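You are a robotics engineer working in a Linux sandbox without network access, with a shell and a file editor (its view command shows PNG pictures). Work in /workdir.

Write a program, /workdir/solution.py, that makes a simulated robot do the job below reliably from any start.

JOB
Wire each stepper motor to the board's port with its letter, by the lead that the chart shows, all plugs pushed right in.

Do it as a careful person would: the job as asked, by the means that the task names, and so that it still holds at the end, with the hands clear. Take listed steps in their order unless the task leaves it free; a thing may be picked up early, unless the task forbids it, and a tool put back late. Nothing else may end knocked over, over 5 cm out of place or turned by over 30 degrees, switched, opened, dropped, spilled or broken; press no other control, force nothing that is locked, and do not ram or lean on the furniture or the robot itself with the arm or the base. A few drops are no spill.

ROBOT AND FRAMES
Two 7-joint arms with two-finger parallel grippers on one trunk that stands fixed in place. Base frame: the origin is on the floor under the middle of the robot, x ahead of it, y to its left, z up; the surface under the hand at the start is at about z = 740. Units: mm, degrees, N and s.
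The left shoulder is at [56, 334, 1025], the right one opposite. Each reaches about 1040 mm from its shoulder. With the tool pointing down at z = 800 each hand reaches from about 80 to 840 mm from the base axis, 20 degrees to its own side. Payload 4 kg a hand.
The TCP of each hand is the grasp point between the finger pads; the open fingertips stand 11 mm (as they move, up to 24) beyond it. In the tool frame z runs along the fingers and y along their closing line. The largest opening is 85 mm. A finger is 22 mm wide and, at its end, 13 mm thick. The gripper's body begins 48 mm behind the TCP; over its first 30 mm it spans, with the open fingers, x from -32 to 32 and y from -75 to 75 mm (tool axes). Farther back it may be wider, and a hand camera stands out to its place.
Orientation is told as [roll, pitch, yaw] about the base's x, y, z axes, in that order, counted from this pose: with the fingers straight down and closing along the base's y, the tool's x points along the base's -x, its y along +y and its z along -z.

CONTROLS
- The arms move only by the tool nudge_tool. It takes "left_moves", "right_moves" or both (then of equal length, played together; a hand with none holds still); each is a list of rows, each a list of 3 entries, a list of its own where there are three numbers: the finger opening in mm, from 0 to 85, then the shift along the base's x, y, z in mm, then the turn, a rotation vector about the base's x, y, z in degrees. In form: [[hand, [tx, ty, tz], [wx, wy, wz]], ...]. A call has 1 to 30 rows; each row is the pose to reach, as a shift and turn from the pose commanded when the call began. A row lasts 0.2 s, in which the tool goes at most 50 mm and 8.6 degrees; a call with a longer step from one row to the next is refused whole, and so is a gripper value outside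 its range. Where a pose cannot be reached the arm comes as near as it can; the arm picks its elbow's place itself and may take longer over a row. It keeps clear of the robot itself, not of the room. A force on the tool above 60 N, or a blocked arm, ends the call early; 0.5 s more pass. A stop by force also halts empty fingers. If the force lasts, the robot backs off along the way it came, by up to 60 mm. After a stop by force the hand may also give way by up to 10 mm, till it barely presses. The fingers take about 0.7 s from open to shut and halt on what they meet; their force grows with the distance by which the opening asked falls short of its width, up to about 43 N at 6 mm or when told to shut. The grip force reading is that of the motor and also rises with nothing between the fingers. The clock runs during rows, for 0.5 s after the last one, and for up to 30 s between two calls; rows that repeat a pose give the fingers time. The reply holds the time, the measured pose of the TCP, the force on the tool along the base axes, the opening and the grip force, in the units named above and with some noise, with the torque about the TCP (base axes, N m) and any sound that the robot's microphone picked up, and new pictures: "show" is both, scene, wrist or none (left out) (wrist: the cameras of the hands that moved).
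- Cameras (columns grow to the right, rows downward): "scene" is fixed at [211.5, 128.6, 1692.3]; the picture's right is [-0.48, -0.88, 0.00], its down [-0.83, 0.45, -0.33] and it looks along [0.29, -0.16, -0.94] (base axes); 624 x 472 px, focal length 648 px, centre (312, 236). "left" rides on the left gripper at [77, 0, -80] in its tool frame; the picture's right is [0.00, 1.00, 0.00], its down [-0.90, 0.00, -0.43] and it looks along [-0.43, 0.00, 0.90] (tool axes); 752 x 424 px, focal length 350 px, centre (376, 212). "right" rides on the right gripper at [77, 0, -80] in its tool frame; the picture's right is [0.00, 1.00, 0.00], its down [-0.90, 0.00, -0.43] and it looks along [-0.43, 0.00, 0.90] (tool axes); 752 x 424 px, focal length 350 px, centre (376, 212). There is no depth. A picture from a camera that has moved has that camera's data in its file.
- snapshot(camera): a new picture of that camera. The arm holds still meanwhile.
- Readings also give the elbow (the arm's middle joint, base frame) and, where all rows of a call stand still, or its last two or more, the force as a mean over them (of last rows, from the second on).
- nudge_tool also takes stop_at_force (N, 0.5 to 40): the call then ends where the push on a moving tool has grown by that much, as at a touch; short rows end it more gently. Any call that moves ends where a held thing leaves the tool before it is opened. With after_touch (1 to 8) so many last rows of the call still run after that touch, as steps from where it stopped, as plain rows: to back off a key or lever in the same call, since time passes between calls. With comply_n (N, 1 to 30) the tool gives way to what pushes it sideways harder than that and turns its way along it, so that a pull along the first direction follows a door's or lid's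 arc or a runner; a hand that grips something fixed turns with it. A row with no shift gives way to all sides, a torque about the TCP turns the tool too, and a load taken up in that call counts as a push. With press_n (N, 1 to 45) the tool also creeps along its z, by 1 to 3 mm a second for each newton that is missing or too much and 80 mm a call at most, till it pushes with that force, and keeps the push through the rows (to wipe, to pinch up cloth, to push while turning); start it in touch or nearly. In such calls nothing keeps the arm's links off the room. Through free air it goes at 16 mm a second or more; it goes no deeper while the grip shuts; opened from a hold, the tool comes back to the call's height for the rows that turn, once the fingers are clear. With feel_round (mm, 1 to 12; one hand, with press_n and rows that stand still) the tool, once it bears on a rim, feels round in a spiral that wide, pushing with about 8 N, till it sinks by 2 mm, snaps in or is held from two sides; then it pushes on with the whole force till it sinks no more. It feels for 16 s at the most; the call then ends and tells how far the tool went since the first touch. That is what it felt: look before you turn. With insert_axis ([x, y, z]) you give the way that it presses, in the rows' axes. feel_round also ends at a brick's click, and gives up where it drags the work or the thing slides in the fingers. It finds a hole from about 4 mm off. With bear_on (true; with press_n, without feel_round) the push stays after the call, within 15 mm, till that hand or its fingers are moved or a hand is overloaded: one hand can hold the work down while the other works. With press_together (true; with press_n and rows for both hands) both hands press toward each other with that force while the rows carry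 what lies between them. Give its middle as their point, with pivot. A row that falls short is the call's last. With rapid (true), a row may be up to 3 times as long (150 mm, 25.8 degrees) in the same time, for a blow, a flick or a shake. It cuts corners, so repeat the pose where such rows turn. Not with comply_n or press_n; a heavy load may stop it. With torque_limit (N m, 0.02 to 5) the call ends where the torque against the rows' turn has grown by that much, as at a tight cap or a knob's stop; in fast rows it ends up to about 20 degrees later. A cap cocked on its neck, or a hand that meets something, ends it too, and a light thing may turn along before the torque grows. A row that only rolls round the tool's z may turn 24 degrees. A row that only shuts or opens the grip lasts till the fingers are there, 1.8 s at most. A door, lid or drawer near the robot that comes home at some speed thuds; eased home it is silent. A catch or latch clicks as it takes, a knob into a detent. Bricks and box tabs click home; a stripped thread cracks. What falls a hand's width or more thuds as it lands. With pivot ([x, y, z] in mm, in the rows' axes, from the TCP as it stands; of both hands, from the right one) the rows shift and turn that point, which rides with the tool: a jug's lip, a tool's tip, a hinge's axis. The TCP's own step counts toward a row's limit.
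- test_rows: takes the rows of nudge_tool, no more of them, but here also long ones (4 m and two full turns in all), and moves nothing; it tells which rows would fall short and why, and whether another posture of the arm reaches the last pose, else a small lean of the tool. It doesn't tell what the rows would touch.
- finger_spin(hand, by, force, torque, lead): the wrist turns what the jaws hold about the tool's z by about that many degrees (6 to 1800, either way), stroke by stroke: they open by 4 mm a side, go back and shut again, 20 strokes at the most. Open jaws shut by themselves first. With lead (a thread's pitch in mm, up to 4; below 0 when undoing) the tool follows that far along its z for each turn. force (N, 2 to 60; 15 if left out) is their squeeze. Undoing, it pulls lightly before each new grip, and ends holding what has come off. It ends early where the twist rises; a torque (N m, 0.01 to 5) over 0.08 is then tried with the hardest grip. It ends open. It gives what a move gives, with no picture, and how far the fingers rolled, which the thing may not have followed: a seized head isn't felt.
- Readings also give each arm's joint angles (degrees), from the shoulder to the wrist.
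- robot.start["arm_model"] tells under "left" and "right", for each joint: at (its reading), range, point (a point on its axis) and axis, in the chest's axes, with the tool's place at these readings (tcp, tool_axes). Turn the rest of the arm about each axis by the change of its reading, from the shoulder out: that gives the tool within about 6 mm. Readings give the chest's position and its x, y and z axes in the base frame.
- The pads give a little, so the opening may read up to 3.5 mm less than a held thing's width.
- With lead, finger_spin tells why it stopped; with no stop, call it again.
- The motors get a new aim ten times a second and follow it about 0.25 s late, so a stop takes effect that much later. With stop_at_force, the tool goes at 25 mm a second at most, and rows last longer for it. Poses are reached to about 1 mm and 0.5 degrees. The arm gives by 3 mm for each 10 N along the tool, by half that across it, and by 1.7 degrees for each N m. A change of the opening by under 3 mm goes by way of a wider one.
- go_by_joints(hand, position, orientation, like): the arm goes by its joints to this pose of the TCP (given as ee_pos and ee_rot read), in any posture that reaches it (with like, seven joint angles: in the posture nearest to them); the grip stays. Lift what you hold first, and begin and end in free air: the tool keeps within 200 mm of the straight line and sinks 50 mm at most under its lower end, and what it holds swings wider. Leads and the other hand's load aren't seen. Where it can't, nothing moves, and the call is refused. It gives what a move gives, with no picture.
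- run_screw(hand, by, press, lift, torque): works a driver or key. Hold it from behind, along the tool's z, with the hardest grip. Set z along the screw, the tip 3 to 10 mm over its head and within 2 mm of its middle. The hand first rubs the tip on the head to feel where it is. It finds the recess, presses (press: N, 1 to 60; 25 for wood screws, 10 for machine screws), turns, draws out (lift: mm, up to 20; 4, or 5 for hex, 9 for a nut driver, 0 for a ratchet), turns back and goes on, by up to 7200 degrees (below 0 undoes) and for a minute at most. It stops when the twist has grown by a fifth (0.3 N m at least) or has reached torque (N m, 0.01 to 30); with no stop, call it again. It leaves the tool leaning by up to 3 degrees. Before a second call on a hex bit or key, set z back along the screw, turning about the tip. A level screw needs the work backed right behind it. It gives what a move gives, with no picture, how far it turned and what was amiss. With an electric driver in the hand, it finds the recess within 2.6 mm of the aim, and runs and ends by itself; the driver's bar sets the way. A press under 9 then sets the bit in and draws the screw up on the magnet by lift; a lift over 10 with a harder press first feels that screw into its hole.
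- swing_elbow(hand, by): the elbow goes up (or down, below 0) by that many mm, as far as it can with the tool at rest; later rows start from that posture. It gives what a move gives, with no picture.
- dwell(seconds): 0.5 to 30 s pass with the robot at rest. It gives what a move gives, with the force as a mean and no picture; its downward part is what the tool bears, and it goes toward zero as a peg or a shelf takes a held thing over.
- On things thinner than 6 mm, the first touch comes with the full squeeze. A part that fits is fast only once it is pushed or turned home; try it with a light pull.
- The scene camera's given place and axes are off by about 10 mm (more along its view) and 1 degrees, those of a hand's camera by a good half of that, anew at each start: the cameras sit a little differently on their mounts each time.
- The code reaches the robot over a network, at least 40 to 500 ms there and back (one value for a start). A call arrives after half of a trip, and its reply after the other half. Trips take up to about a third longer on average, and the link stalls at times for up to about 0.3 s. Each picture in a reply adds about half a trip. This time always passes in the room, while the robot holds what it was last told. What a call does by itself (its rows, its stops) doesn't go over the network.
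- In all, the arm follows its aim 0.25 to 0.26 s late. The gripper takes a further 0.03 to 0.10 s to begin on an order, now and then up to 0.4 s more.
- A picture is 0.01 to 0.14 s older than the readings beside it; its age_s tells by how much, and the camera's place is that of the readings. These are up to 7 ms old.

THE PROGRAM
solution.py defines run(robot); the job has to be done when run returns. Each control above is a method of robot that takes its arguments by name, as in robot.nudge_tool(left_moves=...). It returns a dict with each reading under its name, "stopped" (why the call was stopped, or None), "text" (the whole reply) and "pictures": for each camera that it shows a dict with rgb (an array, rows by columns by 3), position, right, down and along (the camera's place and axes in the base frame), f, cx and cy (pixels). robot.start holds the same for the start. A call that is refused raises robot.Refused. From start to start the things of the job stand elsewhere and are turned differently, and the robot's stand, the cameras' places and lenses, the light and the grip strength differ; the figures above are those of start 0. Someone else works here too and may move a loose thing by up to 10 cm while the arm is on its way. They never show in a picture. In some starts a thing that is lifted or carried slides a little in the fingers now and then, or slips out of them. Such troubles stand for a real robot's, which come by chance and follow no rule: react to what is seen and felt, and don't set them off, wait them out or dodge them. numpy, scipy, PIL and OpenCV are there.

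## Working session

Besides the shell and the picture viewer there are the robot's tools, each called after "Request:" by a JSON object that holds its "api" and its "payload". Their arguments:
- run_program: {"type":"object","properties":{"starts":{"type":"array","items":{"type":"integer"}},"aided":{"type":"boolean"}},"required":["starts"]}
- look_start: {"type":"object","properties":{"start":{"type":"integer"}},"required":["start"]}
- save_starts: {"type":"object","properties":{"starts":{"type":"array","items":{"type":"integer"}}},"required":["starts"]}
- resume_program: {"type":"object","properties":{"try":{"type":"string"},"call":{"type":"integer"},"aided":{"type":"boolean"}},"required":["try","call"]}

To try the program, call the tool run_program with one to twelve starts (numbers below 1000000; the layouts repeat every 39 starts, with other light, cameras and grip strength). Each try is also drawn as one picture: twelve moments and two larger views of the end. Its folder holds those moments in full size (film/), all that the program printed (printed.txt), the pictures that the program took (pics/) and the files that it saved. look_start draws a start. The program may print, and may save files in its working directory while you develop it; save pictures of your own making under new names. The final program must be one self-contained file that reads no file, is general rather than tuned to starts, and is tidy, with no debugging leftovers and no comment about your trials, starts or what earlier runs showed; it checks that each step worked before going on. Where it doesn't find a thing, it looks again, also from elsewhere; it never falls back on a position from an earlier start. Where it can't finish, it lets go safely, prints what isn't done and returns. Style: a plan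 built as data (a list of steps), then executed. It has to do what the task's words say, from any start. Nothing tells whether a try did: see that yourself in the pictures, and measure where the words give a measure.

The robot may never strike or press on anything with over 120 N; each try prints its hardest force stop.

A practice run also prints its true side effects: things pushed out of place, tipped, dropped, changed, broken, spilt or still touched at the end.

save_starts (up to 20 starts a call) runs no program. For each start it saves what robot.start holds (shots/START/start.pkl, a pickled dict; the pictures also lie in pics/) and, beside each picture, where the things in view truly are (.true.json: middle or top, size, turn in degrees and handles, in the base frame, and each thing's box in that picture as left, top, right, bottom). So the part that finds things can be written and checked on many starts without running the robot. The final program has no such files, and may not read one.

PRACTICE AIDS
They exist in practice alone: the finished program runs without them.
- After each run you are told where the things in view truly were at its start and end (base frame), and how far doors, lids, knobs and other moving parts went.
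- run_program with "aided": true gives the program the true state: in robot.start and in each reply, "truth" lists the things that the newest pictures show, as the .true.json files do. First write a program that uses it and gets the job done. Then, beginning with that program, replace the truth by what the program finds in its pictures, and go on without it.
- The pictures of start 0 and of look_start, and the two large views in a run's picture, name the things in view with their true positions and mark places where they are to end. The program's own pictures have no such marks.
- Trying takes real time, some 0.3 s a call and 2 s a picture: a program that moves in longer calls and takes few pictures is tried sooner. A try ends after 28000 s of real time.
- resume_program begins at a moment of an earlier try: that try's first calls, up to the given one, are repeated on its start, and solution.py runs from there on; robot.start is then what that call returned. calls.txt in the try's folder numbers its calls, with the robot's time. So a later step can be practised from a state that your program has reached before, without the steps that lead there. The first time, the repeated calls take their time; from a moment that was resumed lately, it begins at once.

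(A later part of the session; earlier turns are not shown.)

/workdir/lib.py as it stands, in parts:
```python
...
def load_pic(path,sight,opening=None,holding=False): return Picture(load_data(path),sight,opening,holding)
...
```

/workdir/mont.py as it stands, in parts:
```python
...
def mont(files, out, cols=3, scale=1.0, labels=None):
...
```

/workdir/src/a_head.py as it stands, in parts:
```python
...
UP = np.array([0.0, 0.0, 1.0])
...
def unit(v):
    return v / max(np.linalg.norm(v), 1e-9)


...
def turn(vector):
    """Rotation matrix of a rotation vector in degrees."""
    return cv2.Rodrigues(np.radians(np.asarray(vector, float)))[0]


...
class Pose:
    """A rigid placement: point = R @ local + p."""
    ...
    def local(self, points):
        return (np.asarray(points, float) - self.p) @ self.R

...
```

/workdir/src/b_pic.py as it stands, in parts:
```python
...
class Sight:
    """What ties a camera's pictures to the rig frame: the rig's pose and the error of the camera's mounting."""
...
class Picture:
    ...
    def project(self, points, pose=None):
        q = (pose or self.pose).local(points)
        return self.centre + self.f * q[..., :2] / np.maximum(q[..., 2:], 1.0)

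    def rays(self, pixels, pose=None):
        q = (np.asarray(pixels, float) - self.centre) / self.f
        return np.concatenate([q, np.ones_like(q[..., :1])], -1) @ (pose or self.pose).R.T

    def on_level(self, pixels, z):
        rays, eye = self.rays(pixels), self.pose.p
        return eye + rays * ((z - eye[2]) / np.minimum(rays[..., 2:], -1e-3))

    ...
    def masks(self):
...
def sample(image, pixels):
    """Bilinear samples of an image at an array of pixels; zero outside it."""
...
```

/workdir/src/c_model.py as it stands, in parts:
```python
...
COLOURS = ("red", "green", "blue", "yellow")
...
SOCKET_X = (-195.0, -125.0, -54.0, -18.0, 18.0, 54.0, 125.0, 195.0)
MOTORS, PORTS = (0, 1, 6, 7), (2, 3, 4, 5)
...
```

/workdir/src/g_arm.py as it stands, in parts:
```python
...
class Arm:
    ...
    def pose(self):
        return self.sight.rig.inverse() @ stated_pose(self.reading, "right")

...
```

Request:
{"api": "run_program", "payload": {"starts": [1,14,28,18]}}

```text
start 1: the program ran to its end; ended at 48 s after 11 calls; force stops 0; side effects: none; picture: runs/008_start1/film.png
truly, at the start (base frame, mm): green motor lead middle [485.0, -176.0, 743.0]; green plug middle [346.0, -57.0, 746.0], turned 49.0 degrees; green plug middle [623.0, -295.0, 746.0], turned -131.0 degrees; red motor lead middle [580.0, -100.0, 743.0]; red plug middle [458.0, 35.0, 746.0], turned 42.0 degrees; red plug middle [704.0, -235.0, 746.0], turned -138.0 degrees; yellow motor lead middle [479.0, -99.0, 743.0]; yellow plug middle [361.0, 40.0, 746.0], turned 40.0 degrees; yellow plug middle [596.0, -239.0, 746.0], turned -140.0 degrees; blue motor lead middle [510.0, -65.0, 743.0]; blue plug middle [384.0, 67.0, 746.0], turned 44.0 degrees;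 blue plug middle [636.0, -197.0, 746.0], turned -136.0 degrees; wiring chart middle [698.0, 190.0, 873.0], turned -48.0 degrees
truly, at the end (base frame, mm): green motor lead middle [485.0, -176.0, 743.0]; green plug middle [346.0, -57.0, 746.0], turned 49.0 degrees; green plug middle [623.0, -295.0, 746.0], turned -131.0 degrees; red motor lead middle [580.0, -100.0, 743.0]; red plug middle [458.0, 35.0, 746.0], turned 42.0 degrees; red plug middle [704.0, -235.0, 746.0], turned -138.0 degrees; yellow motor lead middle [479.0, -99.0, 743.0]; yellow plug middle [361.0, 40.0, 746.0], turned 40.0 degrees; yellow plug middle [596.0, -239.0, 746.0], turned -140.0 degrees; blue motor lead middle [510.0, -65.0, 743.0]; blue plug middle [384.0, 67.0, 746.0], turned 44.0 degrees; blue plug middle [636.0, -197.0, 746.0], turned -136.0 degrees; printed robot hand middle [818.0, -343.0, 818.0], turned -45.0 degrees; wiring chart middle [698.0, 190.0, 873.0], turned -48.0 degrees
0978121] [573.72659832 -20.46173864 740.        ] -45.00255692301237 [ 0.   -0.18  0.76 -0.35 -0.14 -0.07]
   t25.8 [-58.4, -65.2, 169.7] y139.9 l-0.1 r0.3 F [0.1, 0.3, -0.1] o 84.8 q [6, 49, -57, 80, -139, -73, 28]  ["right joints allow a turn about the tool's z of: [230.0, -160.0]"]
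[0.81 0.85] [574.67 -19.73 740.  ] -44.98 [ 0.18  0.56  1.19 -0.4  -0.19 -0.1 ]
   t29.2 [-149.6, -18.2, 127.7] y90.0 l12.1 r0.0 F [-0.1, 0.7, -0.4] o 84.8 q [21, 44, -42, 90, -140, -48, -32]  ["right joints allow a turn about the tool's z of: [170.0, -230.0]"]
[0.81 0.85 0.87] [574.69 -19.47 740.  ] -44.94 [-0.2   0.83  1.2  -0.39 -0.11 -0.1 ]
   t32.8 [12.6, -61.8, 167.8] y35.1 l0.1 r0.0 F [0.1, -0.1, 0.3] o 84.8 q [11, 43, -32, 77, -157, -67, -55]  ["right joints allow a turn about the tool's z of: [130.0, -260.0]"]
[0.82 0.85 0.86 0.85] [574.71 -19.43 740.  ] -44.98 [-0.19  1.1   1.31 -0.34 -0.12 -0.06]
   t36.7 [139.5, -24.0, 135.2] y89.7 l15.0 r0.0 F [0.2, 0.2, 0.0] o 84.8 q [-9, 52, -47, 77, -142, -53, 4]  ["right joints allow a turn about the tool's z of: [200.0, -190.0]"]
[0.81 0.86 0.87 0.85 0.9 ] [574.78 -19.33 740.  ] -44.93 [-0.06  1.01  1.18 -0.37 -0.12 -0.1 ]
   t39.9 [-0.5, -20.4, 199.4] y90.4 l35.0 r-0.3 F [-0.9, 0.1, -0.0] o 84.8 q [-6, 33, -45, 106, -138, -19, -18]  ["right joints allow a turn about the tool's z of: [190.0, -220.0]"]
[0.81 0.85 0.86 0.84 0.89 0.84] [574.82 -19.31 740.  ] -44.93 [-0.13  1.17  1.07 -0.33 -0.11 -0.1 ]
   t43.5 [-120.0, -133.8, 264.8] y90.2 l-2.8 r-0.1 F [-0.4, -0.6, 0.6] o 84.8 q [12, 32, -50, 84, -156, -79, -18]  ["right joints allow a turn about the tool's z of: [170.0, -230.0]"]
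   t45.6 [0.4, -206.6, 237.9] y89.5 l11.7 r0.2 F [0.4, -0.1, -0.1] o 84.8 q [-26, 19, -58, 109, -164, -51, 6]  ["right joints allow a turn about the tool's z of: [190.0, -230.0]"]
   t47.6 [128.3, -132.3, 264.4] y90.1 l-3.1 r0.1 F [1.0, -0.0, 0.7] o 84.8 q [-8, 41, -47, 66, -151, -87, 11]  ["right joints allow a turn about the tool's z of: [200.0, -180.0]"]
red [457.4  34.6 746.8] [-121.2  -44.8    6.8] 177 True 1.78
red [ 703.6 -235.3  747. ] [243.7 -61.9   7. ] -2 True 1.73
green [345.6 -58.  747. ] [-135.  -189.3    7. ] 184 True 1.77
green [ 623.  -295.7  747. ] [ 229.3 -161.7    7. ] 5 True 1.76
blue [ 636.3 -197.4  746.8] [169.3 -82.7   6.8] -1 True 1.77
blue [383.5  66.6 746.7] [-196.1  -74.3    6.7] 178 True 1.77
yellow [ 596.1 -239.9  746.7] [ 170.8 -141.1    6.7] -5 True 1.77
yellow [360.5  39.5 746.7] [-193.3 -109.7    6.7] 175 True 1.76

start 14: the program ran to its end; ended at 48 s after 11 calls; force stops 0; side effects: none; picture: runs/008_start14/film.png
truly, at the start (base frame, mm): green motor lead middle [315.0, -388.0, 743.0]; green plug middle [292.0, -207.0, 746.0], turned 7.0 degrees; green plug middle [336.0, -569.0, 746.0], turned -173.0 degrees; red motor lead middle [319.0, -265.0, 743.0]; red plug middle [301.0, -83.0, 746.0], turned 6.0 degrees; red plug middle [339.0, -446.0, 746.0], turned -174.0 degrees; yellow motor lead middle [367.0, -246.0, 743.0]; yellow plug middle [352.0, -64.0, 746.0], turned 4.0 degrees; yellow plug middle [380.0, -428.0, 746.0], turned -176.0 degrees; blue motor lead middle [426.0, -269.0, 743.0]; blue plug middle [414.0, -87.0, 746.0], turned 4.0 degrees; blue plug middle [440.0, -452.0, 746.0], turned -176.0 degrees; printed robot hand middle [436.0, -671.0, 818.0], turned -90.0 degrees;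 little finger link middle [380.0, -833.0, 795.0], turned to 85.0 degrees (shut 0.0, open 95.0); printed little finger middle [398.0, -833.0, 780.0], turned -90.0 degrees; wiring chart middle [723.0, -341.0, 873.0], turned -95.0 degrees
truly, at the end (base frame, mm): green motor lead middle [315.0, -388.0, 743.0]; green plug middle [292.0, -207.0, 746.0], turned 7.0 degrees; green plug middle [336.0, -569.0, 746.0], turned -173.0 degrees; red motor lead middle [319.0, -265.0, 743.0]; red plug middle [301.0, -83.0, 746.0], turned 6.0 degrees; red plug middle [339.0, -446.0, 746.0], turned -174.0 degrees; yellow motor lead middle [367.0, -246.0, 743.0]; yellow plug middle [352.0, -64.0, 746.0], turned 4.0 degrees; yellow plug middle [380.0, -428.0, 746.0], turned -176.0 degrees; blue motor lead middle [426.0, -269.0, 743.0]; blue plug middle [414.0, -87.0, 746.0], turned 4.0 degrees; blue plug middle [440.0, -452.0, 746.0], turned -176.0 degrees; printed robot hand middle [436.0, -671.0, 818.0], turned -90.0 degrees; wiring chart middle [723.0, -341.0, 873.0], turned -95.0 degrees
truly, parts that move: little finger link turns from 0 (shut) to 95 (open) degrees: 85 at the start, 85 to 85 on the way, 85 at the end; little finger tip turns from 0 (shut) to 95 (open) degrees: 85 at the start, 85 to 85 on the way, 85 at the end
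839  740.        ] -90.22337700467172 [ 0.    0.44 -1.86 -0.25  0.1   0.05]
   t22.0 [-59.6, -65.1, 169.1] y140.2 l-0.1 r0.0 F [-0.1, 0.5, -0.3] o 85.3 q [-21, 33, -59, 108, -147, -58, -2]  ["right joints allow a turn about the tool's z of: [200.0, -220.0]"]
[0.82 0.88] [ 492.68 -270.43  740.  ] -90.24 [-7.17  0.5  -1.42 -0.4   0.05  0.04]
   t25.3 [-150.1, -18.7, 129.4] y90.0 l12.3 r-0.1 F [0.1, 0.5, -0.3] o 85.3 q [7, 32, -34, 109, -141, -41, -65]  ["right joints allow a turn about the tool's z of: [140.0, -270.0]"]
[0.82 0.88 0.87] [ 493.47 -269.94  740.  ] -89.96 [-8.38  0.59 -1.47 -0.48  0.3  -0.18]
   t28.9 [14.9, -61.1, 169.2] y34.7 l-0.3 r0.1 F [0.1, 0.1, 0.5] o 85.3 q [-16, 22, -29, 111, -167, -51, -76]  ["right joints allow a turn about the tool's z of: [100.0, -310.0]"]
[0.83 0.87 0.82 0.87] [ 493.03 -270.    740.  ] -90.08 [-7.88  0.83 -1.58 -0.39  0.23 -0.06]
   t32.6 [138.4, -23.6, 132.5] y90.3 l15.2 r-0.2 F [0.2, 0.1, -0.1] o 85.3 q [-43, 26, -40, 121, -148, -27, -18]  ["right joints allow a turn about the tool's z of: [180.0, -230.0]"]
[0.82 0.86 0.82 0.85 0.92] [ 492.95 -269.87  740.  ] -90.01 [-7.72  0.35 -1.35 -0.46  0.21 -0.13]
   t36.5 [-0.6, -21.7, 199.0] y89.8 l35.0 r-0.1 F [-0.2, 0.2, -0.0] o 85.3 q [15, 7, 0, 136, -111, -9, -81]  ["right joints allow a turn about the tool's z of: [160.0, -260.0]"]
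[0.82 0.85 0.83 0.86 0.9  0.89] [ 493.06 -269.92  740.  ] -90.02 [-7.61  0.62 -1.53 -0.41  0.18 -0.12]
   t41.4 [-118.5, -132.1, 266.2] y90.1 l-3.0 r0.3 F [-0.1, -0.4, 0.6] o 85.3 q [3, 12, -31, 102, -175, -70, -36]  ["right joints allow a turn about the tool's z of: [140.0, -280.0]"]
   t46.0 [0.1, -208.8, 239.2] y89.9 l12.1 r-0.2 F [0.3, -0.3, 0.1] o 85.3 q [-79, 29, -127, 132, -143, -63, -66]  ["right joints allow a turn about the tool's z of: [150.0, -300.0]"]
   t48.0 [128.3, -130.7, 265.8] y90.1 l-2.9 r0.1 F [1.1, 0.3, 0.3] o 85.3 q [-71, 43, -102, 108, -140, -87, -39]  ["right joints allow a turn about the tool's z of: [180.0, -240.0]"]
red [ 338.  -446.6  746.8] [ 176.8 -155.     6.8] 7 True 1.77
red [300.9 -83.1 746.6] [-186.7 -192.2    6.6] 186 True 1.76
green [ 292.2 -206.   746.3] [ -63.8 -200.9    6.3] 187 True 1.78
green [ 335.9 -569.5  746.1] [ 299.7 -157.     6.1] 8 True 1.73
blue [ 439.6 -452.   746.7] [182.1 -53.4   6.7] 5 True 1.77
blue [413.8 -87.5 746.7] [-182.4  -79.3    6.7] 184 True 1.77
yellow [ 379.8 -429.   745.9] [ 159.1 -113.2    5.9] 5 True 1.77
yellow [352.7 -63.8 746.1] [-206.  -140.4    6.1] 184 True 1.77

start 28: the program ran to its end; ended at 46 s after 11 calls; force stops 0; side effects: none; picture: runs/008_start28/film.png
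truly, at the start (base frame, mm): green motor lead middle [424.0, 65.0, 743.0]; green plug middle [288.0, 187.0, 746.0], turned 48.0 degrees; green plug middle [559.0, -58.0, 746.0], turned -132.0 degrees; red motor lead middle [441.0, 157.0, 743.0]; red plug middle [324.0, 290.0, 746.0], turned 56.0 degrees; red plug middle [491.0, -11.0, 751.0], turned -178.0 degrees; yellow motor lead middle [548.0, 5.0, 744.0]; yellow plug middle [387.0, 77.0, 747.0], turned 79.0 degrees; yellow plug middle [682.0, -116.0, 746.0], turned -140.0 degrees; blue motor lead middle [591.0, 67.0, 743.0]; blue plug middle [458.0, 191.0, 746.0], turned 47.0 degrees; blue plug middle [726.0, -56.0, 746.0], turned -132.0 degrees; printed robot hand middle [818.0, -131.0, 818.0], turned -45.0 degrees; wiring chart middle [731.0, 377.0, 873.0], turned -43.0 degrees
truly, at the end (base frame, mm): green motor lead middle [424.0, 65.0, 743.0]; green plug middle [288.0, 187.0, 746.0], turned 48.0 degrees; green plug middle [559.0, -58.0, 746.0], turned -132.0 degrees; red motor lead middle [441.0, 157.0, 743.0]; red plug middle [324.0, 290.0, 746.0], turned 56.0 degrees; red plug middle [491.0, -11.0, 751.0], turned -178.0 degrees; yellow motor lead middle [548.0, 5.0, 744.0]; yellow plug middle [387.0, 77.0, 747.0], turned 79.0 degrees; yellow plug middle [682.0, -116.0, 746.0], turned -140.0 degrees; blue motor lead middle [591.0, 67.0, 743.0]; blue plug middle [458.0, 191.0, 746.0], turned 47.0 degrees; blue plug middle [726.0, -56.0, 746.0], turned -132.0 degrees; printed robot hand middle [818.0, -131.0, 818.0], turned -45.0 degrees; wiring chart middle [731.0, 377.0, 873.0], turned -43.0 degrees
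truly, parts that move: little finger link turns from 0 (shut) to 95 (open) degrees: 85 at the start, 85 to 85 on the way, 85 at the end
56 [0.89125] [582.90622361 194.67992025 740.        ] -45.18923158163104 [-0.01  1.09 -4.49  0.41  0.29  0.14]
   t23.2 [-58.0, -75.6, 169.6] y140.3 l-0.0 r0.2 F [-0.4, 0.3, -0.2] o 85.3 q [38, 65, -53, 36, -134, -91, 29]  ["right joints allow a turn about the tool's z of: [210.0, -150.0]"]
[0.89 0.88] [575.15 192.83 740.  ] -45.03 [ 3.83 -4.6  -7.63  0.48  0.33 -0.  ]
   t26.6 [-149.6, -18.5, 127.1] y90.0 l11.9 r-0.0 F [-0.0, -0.0, -0.3] o 85.3 q [46, 65, -44, 42, -134, -72, -30]  ["right joints allow a turn about the tool's z of: [160.0, -210.0]"]
[0.89 0.88 0.89] [574.93 192.93 740.  ] -44.94 [ 4.11 -4.43 -7.57  0.52  0.33 -0.07]
   t30.2 [13.1, -60.9, 171.6] y34.9 l0.3 r0.3 F [0.5, -0.3, 0.4] o 85.3 q [35, 62, -38, 36, -147, -88, -66]  ["right joints allow a turn about the tool's z of: [120.0, -250.0]"]
[0.89 0.89 0.89 0.86] [574.82 192.93 740.  ] -44.99 [ 4.24 -4.38 -7.64  0.52  0.32 -0.03]
   t34.3 [139.9, -24.7, 131.3] y90.1 l14.8 r-0.1 F [0.1, 0.1, -0.1] o 85.3 q [17, 63, -49, 52, -135, -65, -9]  ["right joints allow a turn about the tool's z of: [180.0, -190.0]"]
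[0.89 0.88 0.89 0.87 0.89] [574.77 193.04 740.  ] -44.9 [ 4.26 -4.71 -7.65  0.46  0.34 -0.11]
   t37.6 [-0.5, -21.9, 198.9] y89.9 l35.0 r0.2 F [-0.4, -0.2, 0.5] o 85.3 q [23, 46, -42, 81, -124, -35, -40]  ["right joints allow a turn about the tool's z of: [170.0, -220.0]"]
[0.89 0.88 0.89 0.86 0.89 0.89] [574.83 193.07 740.  ] -44.91 [ 4.24 -4.55 -7.77  0.5   0.35 -0.11]
   t41.5 [-119.5, -131.0, 266.0] y90.0 l-2.8 r0.0 F [-0.0, -0.4, 0.8] o 85.3 q [44, 54, -46, 38, -145, -99, -25]  ["right joints allow a turn about the tool's z of: [160.0, -210.0]"]
   t43.8 [0.3, -209.1, 239.1] y89.9 l11.8 r-0.4 F [0.6, -0.1, -0.2] o 85.3 q [14, 34, -53, 88, -146, -62, -28]  ["right joints allow a turn about the tool's z of: [170.0, -230.0]"]
   t46.1 [128.9, -131.2, 264.8] y90.1 l-3.1 r0.5 F [0.7, -0.0, 0.2] o 85.3 q [21, 55, -47, 37, -144, -100, -3]  ["right joints allow a turn about the tool's z of: [180.0, -180.0]"]
red [491.5 -10.6 751.3] [  84.8 -203.1   11.3] -42 True 1.77
red [323.3 290.6 746.2] [-247.  -108.5    6.2] 191 True 1.74
green [559.4 -58.  746. ] [ 166.4 -188.7    6. ] 3 True 1.78
green [287.5 187.1 746.3] [-199.3 -207.1    6.3] 183 True 1.76
blue [457.2 192.  746.9] [-82.5 -83.7   6.9] 181 True 1.78
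blue [725.3 -55.7 747.8] [282.2 -70.    7.8] 4 True 1.75
yellow [386.3  77.4 746.5] [ -51.9 -215.     6.5] 214 True 1.78
yellow [ 681.9 -115.7  747.2] [ 293.9 -143.1    7.2] -4 True 1.76

start 18: the program ran to its end; ended at 46 s after 11 calls; force stops 0; side effects: none; picture: runs/008_start18/film.png
truly, at the start (base frame, mm): green motor lead middle [526.0, -106.0, 746.0]; green plug middle [399.0, 24.0, 747.0], turned -135.0 degrees; green plug middle [655.0, -235.0, 746.0], turned 43.0 degrees; red motor lead middle [392.0, -1.0, 743.0]; red plug middle [280.0, 143.0, 746.0], turned 43.0 degrees; red plug middle [478.0, -160.0, 746.0], turned -157.0 degrees; yellow motor lead middle [549.0, -111.0, 747.0]; yellow plug middle [454.0, 46.0, 747.0], turned -45.0 degrees; yellow plug middle [651.0, -262.0, 748.0], turned -50.0 degrees; blue motor lead middle [478.0, -43.0, 745.0]; blue plug middle [391.0, 116.0, 746.0], turned 26.0 degrees; blue plug middle [593.0, -183.0, 751.0], turned -133.0 degrees; printed robot hand middle [818.0, -272.0, 818.0], turned -45.0 degrees; wiring chart middle [759.0, 212.0, 873.0], turned -46.0 degrees
truly, at the end (base frame, mm): green motor lead middle [526.0, -106.0, 746.0]; green plug middle [399.0, 24.0, 747.0], turned -135.0 degrees; green plug middle [655.0, -235.0, 746.0], turned 43.0 degrees; red motor lead middle [392.0, -1.0, 743.0]; red plug middle [280.0, 143.0, 746.0], turned 43.0 degrees; red plug middle [478.0, -160.0, 746.0], turned -157.0 degrees; yellow motor lead middle [549.0, -111.0, 747.0]; yellow plug middle [454.0, 46.0, 747.0], turned -45.0 degrees; yellow plug middle [651.0, -262.0, 748.0], turned -50.0 degrees; blue motor lead middle [478.0, -43.0, 745.0]; blue plug middle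 [391.0, 116.0, 746.0], turned 26.0 degrees; blue plug middle [593.0, -183.0, 751.0], turned -133.0 degrees; printed robot hand middle [818.0, -272.0, 818.0], turned -45.0 degrees; wiring chart middle [759.0, 212.0, 873.0], turned -46.0 degrees
1] [573.17204974  50.54188624 740.        ] -45.19471545402509 [-0.   -1.53  6.29  0.07  0.03  0.01]
   t23.5 [-60.8, -65.2, 169.2] y139.9 l-0.1 r-0.1 F [-0.0, 0.4, -0.1] o 85.3 q [17, 53, -56, 70, -137, -78, 25]  ["right joints allow a turn about the tool's z of: [220.0, -160.0]"]
[0.85 0.88] [574.63  50.88 740.  ] -45.19 [-0.54 -1.04  6.83 -0.05 -0.01  0.01]
   t26.8 [-148.8, -18.6, 128.4] y90.3 l12.0 r0.1 F [0.2, 0.5, -0.1] o 85.3 q [29, 50, -42, 78, -138, -55, -34]  ["right joints allow a turn about the tool's z of: [160.0, -220.0]"]
[0.84 0.89 0.85] [574.75  51.32 740.  ] -45.07 [-1.43 -1.25  6.89 -0.14  0.16 -0.1 ]
   t30.3 [12.9, -61.2, 169.7] y35.1 l0.1 r0.0 F [0.6, -0.5, 0.1] o 85.3 q [18, 48, -34, 67, -154, -73, -61]  ["right joints allow a turn about the tool's z of: [120.0, -260.0]"]
[0.84 0.89 0.84 0.87] [574.69  51.38 740.  ] -45.18 [-1.27 -0.71  6.94 -0.06  0.14  0.01]
   t34.0 [141.5, -23.6, 133.5] y90.0 l14.9 r0.0 F [0.1, 0.0, -0.2] o 85.3 q [0, 54, -47, 71, -141, -56, -2]  ["right joints allow a turn about the tool's z of: [190.0, -190.0]"]
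[0.84 0.87 0.85 0.87 0.9 ] [574.55  51.71 740.  ] -44.95 [-1.08 -1.63  6.98 -0.24  0.17 -0.19]
   t37.5 [-0.8, -21.4, 198.3] y89.7 l35.0 r0.3 F [-0.5, -0.0, 0.0] o 85.3 q [6, 36, -41, 100, -132, -22, -30]  ["right joints allow a turn about the tool's z of: [180.0, -220.0]"]
[0.85 0.87 0.84 0.86 0.89 0.9 ] [574.68  51.74 740.  ] -44.97 [-1.04 -1.27  6.79 -0.16  0.16 -0.16]
   t41.4 [-120.2, -132.7, 265.3] y90.2 l-2.9 r-0.1 F [-0.4, -0.8, 0.9] o 85.3 q [23, 38, -48, 72, -154, -84, -23]  ["right joints allow a turn about the tool's z of: [160.0, -220.0]"]
   t43.5 [-0.1, -207.2, 237.0] y89.7 l12.0 r-0.1 F [0.3, -0.3, 0.1] o 85.3 q [-11, 22, -56, 104, -157, -52, -8]  ["right joints allow a turn about the tool's z of: [180.0, -230.0]"]
   t45.5 [131.5, -133.2, 267.0] y90.1 l-3.2 r0.0 F [0.5, 0.2, 0.6] o 85.3 q [2, 44, -46, 60, -149, -90, 5]  ["right joints allow a turn about the tool's z of: [190.0, -190.0]"]
red [ 478.1 -159.9  747. ] [  81.2 -218.     7. ] -22 True 1.78
red [279.7 144.  746.3] [-273.9 -143.2    6.3] 177 True 1.76
green [398.   25.  747.2] [-106.1 -143.7    7.2] 179 True 1.78
green [ 655.1 -235.1  746.6] [ 259.6 -146.1    6.6] -1 True 1.77
blue [ 593.7 -182.7  750.5] [ 179.1 -152.4   10.5] 2 True 1.76
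blue [390.5 116.7 746.9] [-176.2  -84.2    6.9] 161 True 1.75
yellow [453.8  45.9 748.4] [-81.4 -89.6   8.4] 161 False 1.76
yellow [ 651.2 -261.3  748.5] [ 275.4 -167.4    8.5] -3 False 1.74
```

```bash
cd /workdir && ls runs/008_start14 runs/008_start14/pics && python3 -c "
from mont import *
import glob
f=sorted(glob.glob('runs/008_start28/pics/*right.png'))[1:]
mont(f,'v/a.png',3,0.62,[x[-13:-10] for x in f])
"
```

```text
runs/008_start14:
calls.txt
film
film.png
log.pkl
pics
printed.txt
solution.py

runs/008_start14/pics:
000_left.json
000_left.png
000_right.json
000_right.png
000_scene.json
000_scene.png
005_right.json
005_right.png
006_right.json
006_right.png
007_right.json
007_right.png
009_right.json
009_right.png
010_right.json
010_right.png
012_right.json
012_right.png
013_right.json
013_right.png
015_right.json
015_right.png
016_right.json
016_right.png
```

View /workdir/v/a.png

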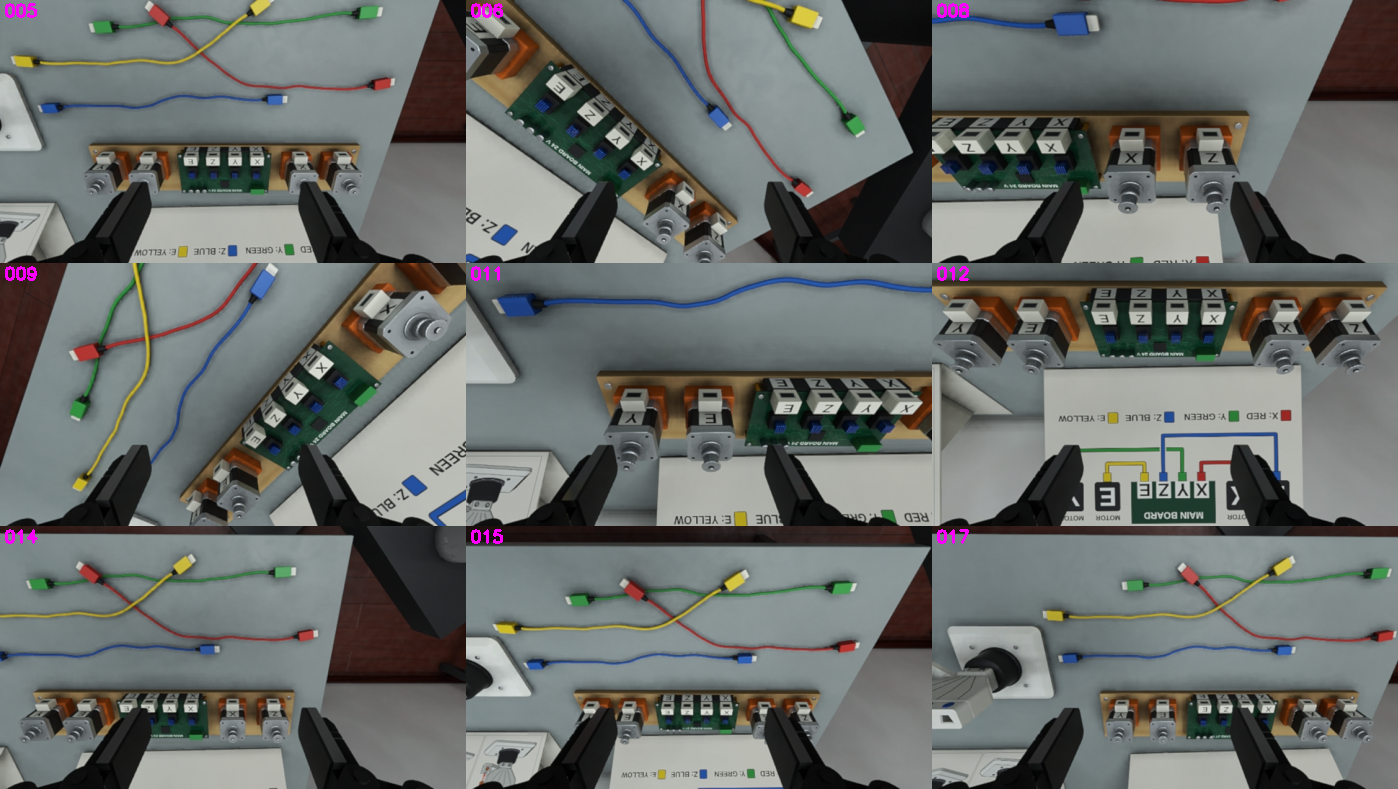

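View /workdir/runs/008_start14/film.png

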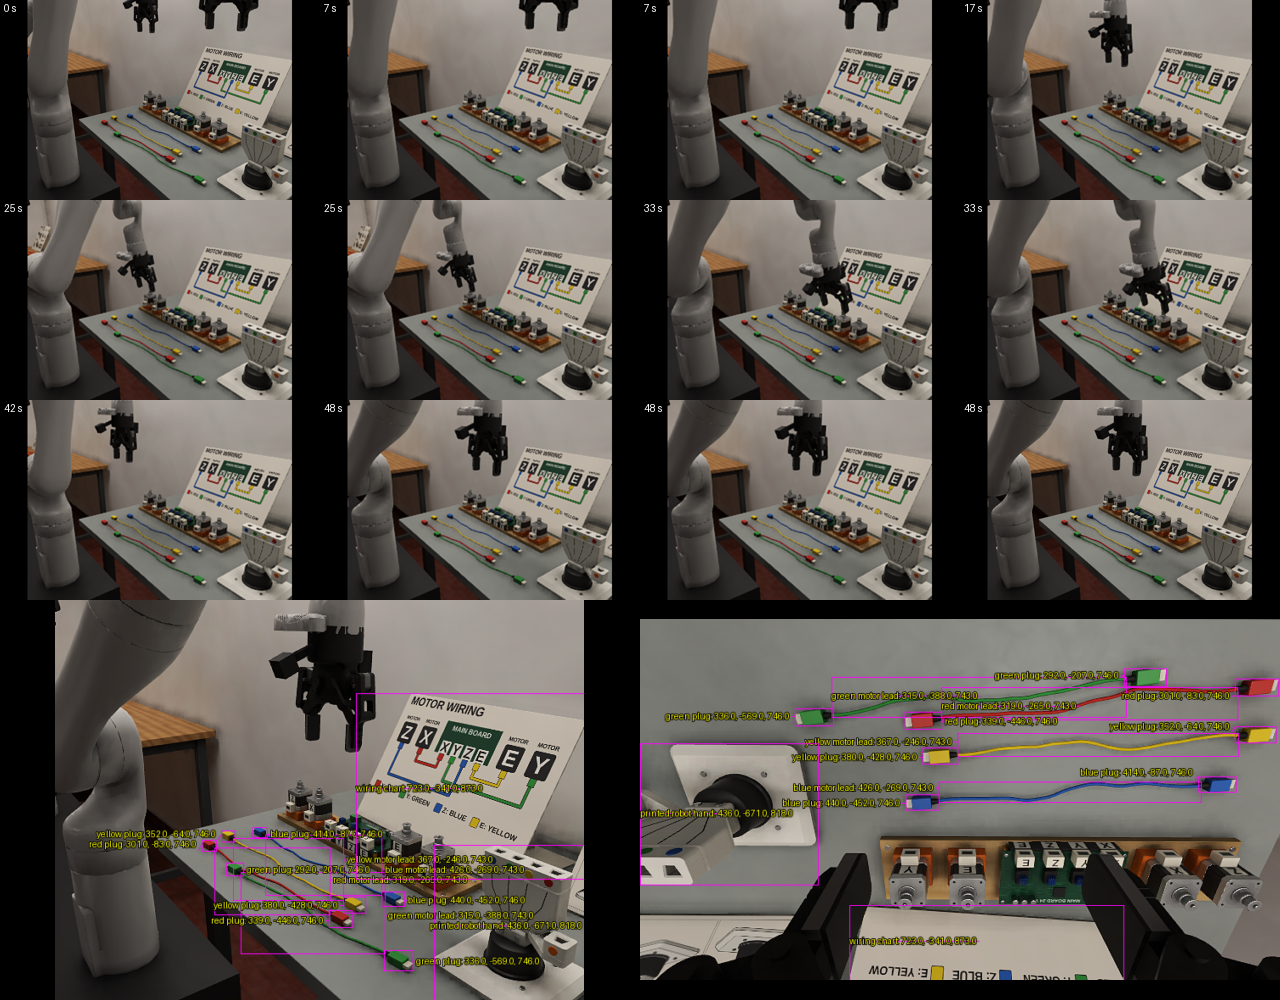

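```bash
cd /workdir && cat >> lib.py <<'EOF'

def load_run(d):
    log=pickle.load(open(d+'/log.pkl','rb')); S=Sight(Pose(*log[-1]['rig']),np.array(log[-1]['mount']))
    fs=[f for f in sorted(glob.glob(d+'/pics/*right.png')) if not f.endswith('000_right.png')]
    return S,[load_pic(f,S,l['opening'] if l['opening']>5 else 15,l['opening']<=5) for f,l in zip(fs,log)],fs
EOF
cat > t3.py <<'EOF'
from lib import *
from mont import mont
def patch(p,c,right,up,half=14,res=3):
    g=np.arange(-half*res,half*res+1)/res
    pts=np.array(c,float)+g[None,:,None]*np.array(right,float)-g[:,None,None]*np.array(up,float)
    return np.clip(sample(p.rgb,p.project(pts))[...,::-1],0,255).astype(np.uint8)
S,P,fs=load_run('runs/008_start28')
ims=[]
for k in (0,2,4):
    for i,x in enumerate(SOCKET_X):
        ims.append(patch(P[k],(x,11.9,58),(1,0,0),(0,0,1)) if i in MOTORS else patch(P[k],(x,7.6,48.9),(1,0,0),(0,1,0)))
    for i in PORTS: ims.append(patch(P[k],(SOCKET_X[i],0,22),(1,0,0),(0,0,1)))
mont(ims,'v/a.png',12,1.3)
for n in (28,1,14,18):
  S,P,fs=load_run(f'runs/008_start{n}')
  print(n)
  for c in COLOURS:
    out=[]
    for p in (P[5],P[0],P[7]):
        n_,lab,st,cen=cv2.connectedComponentsWithStats(p.masks[c].astype(np.uint8))
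        o=[]
        for s,q in zip(st[1:],cen[1:]):
            w=p.on_level(q,55)
            if w[1]>130 and s[4]>60 and s[4]>0.7*s[2]*s[3] and s[2]<30 and s[3]<30: o.append(q)
        out.append(o)
    if out[0] and (out[1] or out[2]):
        k=1 if out[1] else 2; pb=(P[0],P[7])[k-1]
        for q in out[0]:
            A=np.array([P[5].rays(q),-pb.rays(out[k][0])]).T; t=np.linalg.lstsq(A,pb.pose.p-P[5].pose.p,rcond=None); print(c,k,(P[5].pose.p+t[0][0]*A[:,0]).round(1),np.sqrt(t[1]).round(1))
EOF
python3 t3.py
```

```text
28
green 1 [-119.4  185.4   74.6] [0.4]
blue 1 [-13.6 184.2  76.9] [0.6]
yellow 1 [ 78.5 188.3  76. ] [0.]
1
green 2 [-164.3  185.5   76. ] [0.2]
blue 1 [-59.7 179.4  76.2] [0.2]
yellow 1 [ 32.4 174.   76.1] [0.3]
14
red 1 [-116.9  189.6   76.3] [0.1]
green 1 [-33.2 182.7  76.3] [0.]
green 1 [ 35.9 -30.3 191.7] [67.8]
blue 1 [ 71.2 174.6  75.8] [0.3]
yellow 2 [164.1 168.4  75. ] [0.3]
18
red 2 [-169.   192.8   75.7] [0.7]
green 1 [-84.6 191.1  75.8] [0.1]
blue 1 [ 20.7 189.5  75.5] [0.3]
yellow 1 [113.3 187.1  75.7] [0.2]
```

View /workdir/v/a.png

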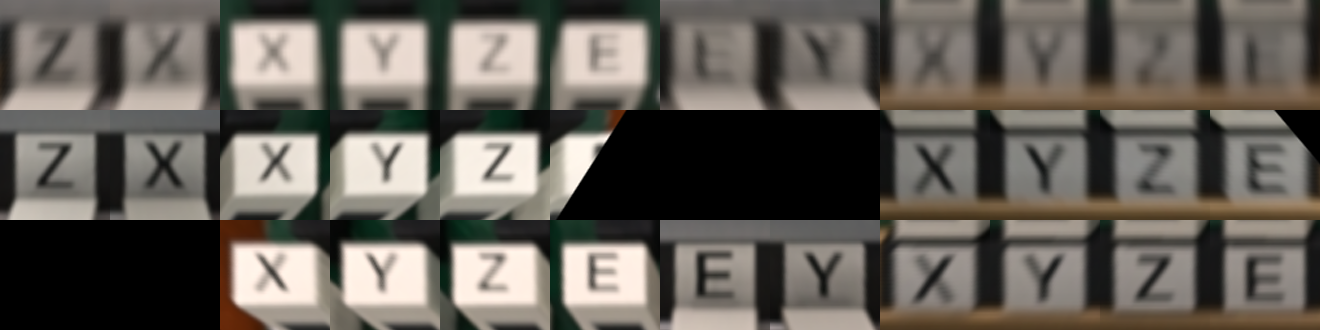

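```bash
cd /workdir && cat > t3.py <<'EOF'
from lib import *
from mont import mont
def patch(p,c,right,up,half=20,res=3):
    g=np.arange(-half*res,half*res+1)/res; gx=np.arange(-half*res,2.5*half*res+1)/res
    pts=np.array(c,float)+gx[None,:,None]*np.array(right,float)-g[:,None,None]*np.array(up,float)
    im=np.clip(sample(p.rgb,p.project(pts))[...,::-1],0,255).astype(np.uint8)
    im[half*res,::10*res]=(255,0,255); im[::10*res,half*res]=(255,0,255)
    return im
ims=[]
for n in (28,1,14,18):
  S,P,fs=load_run(f'runs/008_start{n}')
  p=P[5]; W=[]
  for c in COLOURS:
        n_,lab,st,cen=cv2.connectedComponentsWithStats(p.masks[c].astype(np.uint8))
        for s,q in zip(st[1:],cen[1:]):
            w=p.on_level(q,76)
            if w[1]>130 and s[4]>60 and s[4]>0.7*s[2]*s[3] and s[2]<30 and s[3]<30: W.append(w); print(n,c,w.round(1),s)
  W=np.array(W); r=unit(W[W[:,0].argmax()]-W[W[:,0].argmin()]); up=np.cos(np.radians(56))*np.cross(UP,r)+np.sin(np.radians(56))*UP
  ims+=[patch(p,w,r,up) for w in W[:4]]
mont(ims,'v/a.png',4,1.5)
EOF
python3 t3.py
```

```text
28 red [-202.5  180.3   76. ] [563 238  16  16 249]
28 green [-118.3  182.3   76. ] [479 239  15  16 231]
28 blue [-13.7 186.2  76. ] [375 240  15  17 238]
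28 yellow [ 78.5 188.3  76. ] [284 241  16  17 254]
1 red [-247.8  190.2   76. ] [617 234  15  16 220]
1 green [-164.2  185.4   76. ] [535 231  15  17 221]
1 blue [-59.8 179.8  76. ] [429 227  16  17 241]
1 yellow [ 32.4 174.2  76. ] [334 224  16  17 267]
14 red [-117.2  190.3   76. ] [492 233  15  16 228]
14 green [-33.2 183.4  76. ] [409 229  15  17 230]
14 green [144.  345.7  76. ] [266 284  23   5 103]
14 blue [ 71.1 174.1  76. ] [302 225  16  17 257]
14 yellow [163.  166.5  76. ] [203 220  17  19 289]
18 red [-168.5  192.    76. ] [538 237  16  16 243]
18 green [-84.5 190.8  76. ] [454 236  15  17 242]
18 blue [ 20.6 188.4  76. ] [347 236  15  17 241]
18 yellow [113.  186.3  76. ] [251 235  17  17 277]
```

View /workdir/v/a.png

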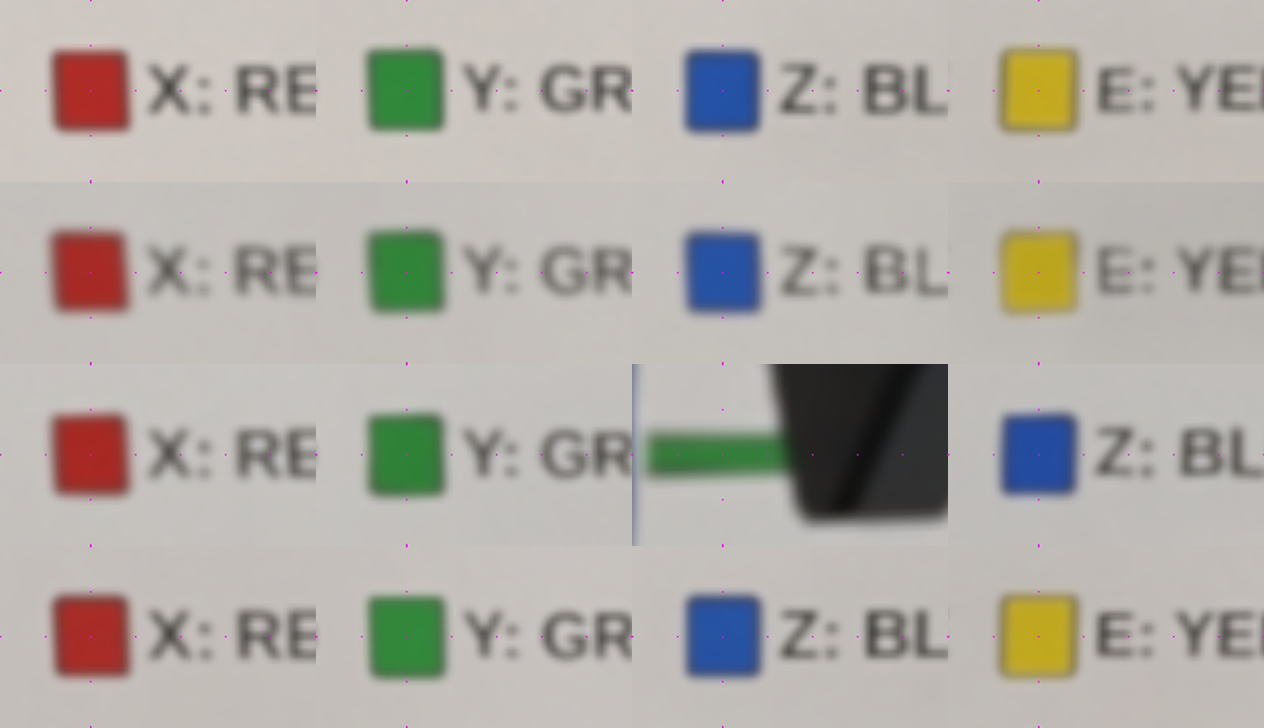

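```bash
cd /workdir && cat > src/f_read.py <<'EOF'
# ---------------------------------------------------------------- reading the labels and the chart

LETTERS = "XYZE"
STROKES = {
    "X": (((-1, -1), (1, 1)), ((-1, 1), (1, -1))),
    "Y": (((-1, 1), (0, -0.15), (1, 1)), ((0, -0.15), (0, -1))),
    "Z": (((-0.9, 1), (0.9, 1), (-0.9, -1), (0.9, -1)),),
    "E": (((0.85, 1), (-0.8, 1), (-0.8, -1), (0.85, -1)), ((-0.8, 0), (0.75, 0))),
}
LEGEND_Z = 76.0
CHART_SLOPE = 58.0


@lru_cache
def letter_template(letter):
    """The letter, dark on light and 24 pixels high."""
    image = np.full((31, 29), 255, np.uint8)
    for stroke in STROKES[letter]:
        cv2.polylines(image, [np.round(np.array(stroke) * (8.5, -10.5) + (14, 15)).astype(np.int32)], False, 0, 3)
    return cv2.GaussianBlur(image.astype(np.float32), (0, 0), 1.8)


def letter_scores(pictures, centre, right, up, height):
    """How like each letter the print at a place is, as a mean that favours the pictures that show it large."""
    total, weight = np.zeros(len(LETTERS)), 1e-3
    across, down = np.meshgrid(np.arange(-18, 19) * height / 24, np.arange(-19, 20) * height / 24)
    points = np.asarray(centre, float) + across[..., None] * right - down[..., None] * up
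    for picture in pictures:
        pixels = picture.project(points)
        facing = (picture.pose.p - centre) @ np.cross(right, up) > 0
        if facing and sample(picture.open_view, pixels).min() > 0.5:
            patch = sample(picture.rgb, pixels).mean(-1)
            size = cv2.contourArea(pixels[[0, 0, -1, -1], [0, -1, -1, 0]].astype(np.float32))
            total += size * np.array([cv2.matchTemplate(patch, letter_template(c), cv2.TM_CCOEFF_NORMED).max() for c in LETTERS])
            weight += size
    return total / weight


def assign_letters(places, scores):
    """Which place bears which letter, given each place's scores; None unless the reading is plain."""
    scores = np.array(scores)
    orders = sorted(itertools.permutations(range(len(LETTERS))), key=lambda o: -scores[range(len(o)), o].sum())
    best, second = (scores[range(len(order)), order] for order in orders[:2])
    print("   letters", orders[0], best.round(2), round(best.sum() - second.sum(), 2))  #DBG
    if best.min() < 0.4 or best.sum() - second.sum() < 0.1:
        return None
    return {LETTERS[k]: place for k, place in zip(orders[0], places)}


def read_motors(pictures):
    """The socket of each letter's motor, from the labels on the motors' fronts."""
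    right = np.array([1.0, 0, 0])
    return assign_letters(MOTORS, [letter_scores(pictures, (SOCKET_X[k], 11.9, 58), right, UP, 11.5) for k in MOTORS])


def read_ports(pictures):
    """The socket of each letter's port, from the labels on top of the ports."""
    right, up = np.eye(3)[:2]
    return assign_letters(PORTS, [letter_scores(pictures, (SOCKET_X[k], 8.2, 48.9), right, up, 9.2) for k in PORTS])


def find_swatch(picture, colour):
    """The legend's square of a colour: the lowest such square on the chart behind the rig."""
    _, _, stats, centres = cv2.connectedComponentsWithStats(picture.masks[colour].astype(np.uint8))
    squares = []
    for (_, _, wide, high, area), pixel in zip(stats[1:], centres[1:]):
        place = picture.on_level(pixel, LEGEND_Z)
        side = np.sqrt(area) * picture.pose.local(place)[2] / picture.f
        if 110 < place[1] < 330 and 12 < side < 22 and area > 0.6 * max(wide, high) ** 2:
            squares.append(place)
    return min(squares, key=lambda place: place[1], default=None)


def read_chart(picture):
    """The colour of each letter's lead, from the chart's legend."""
    swatches = [find_swatch(picture, colour) for colour in COLOURS]
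    if any(swatch is None for swatch in swatches):
        return None
    right = unit(max(swatches, key=lambda s: s[0]) - min(swatches, key=lambda s: s[0]))
    up = turn(CHART_SLOPE * right) @ np.cross(UP, right)
    return assign_letters(COLOURS, [letter_scores([picture], s + 17 * right, right, up, 10.4) for s in swatches])


EOF
cat > t3.py <<'EOF'
from lib import *
import sys
for d in sys.argv[1:]:
  S,P,fs=load_run(d)
  print(d,read_motors(P[:6]),read_ports(P[:6]),read_chart(P[5]))
EOF
python3 t3.py runs/008*
```

```text
   letters (2, 0, 3, 1) [0.85 0.87 0.79 0.8 ] 0.37
   letters (0, 1, 2, 3) [0.95 0.97 0.92 0.89] 0.53
   letters (0, 1, 2, 3) [0.93 0.93 0.88 0.83] 0.42
runs/008_start1 {'Z': 0, 'X': 1, 'E': 6, 'Y': 7} {'X': 2, 'Y': 3, 'Z': 4, 'E': 5} {'X': 'red', 'Y': 'green', 'Z': 'blue', 'E': 'yellow'}
   letters (2, 0, 3, 1) [0.84 0.87 0.79 0.84] 0.41
   letters (0, 1, 2, 3) [0.96 0.97 0.93 0.9 ] 0.54
   letters (0, 1, 2, 3) [0.95 0.93 0.87 0.75] 0.46
runs/008_start14 {'Z': 0, 'X': 1, 'E': 6, 'Y': 7} {'X': 2, 'Y': 3, 'Z': 4, 'E': 5} {'X': 'red', 'Y': 'green', 'Z': 'blue', 'E': 'yellow'}
   letters (2, 0, 3, 1) [0.85 0.88 0.82 0.83] 0.43
   letters (0, 1, 2, 3) [0.96 0.96 0.92 0.89] 0.57
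   letters (0, 1, 2, 3) [0.96 0.93 0.9  0.79] 0.46
runs/008_start18 {'Z': 0, 'X': 1, 'E': 6, 'Y': 7} {'X': 2, 'Y': 3, 'Z': 4, 'E': 5} {'X': 'red', 'Y': 'green', 'Z': 'blue', 'E': 'yellow'}
   letters (2, 0, 3, 1) [0.81 0.87 0.84 0.83] 0.42
   letters (0, 1, 2, 3) [0.95 0.97 0.91 0.89] 0.55
   letters (0, 1, 2, 3) [0.97 0.93 0.91 0.79] 0.49
runs/008_start28 {'Z': 0, 'X': 1, 'E': 6, 'Y': 7} {'X': 2, 'Y': 3, 'Z': 4, 'E': 5} {'X': 'red', 'Y': 'green', 'Z': 'blue', 'E': 'yellow'}
```

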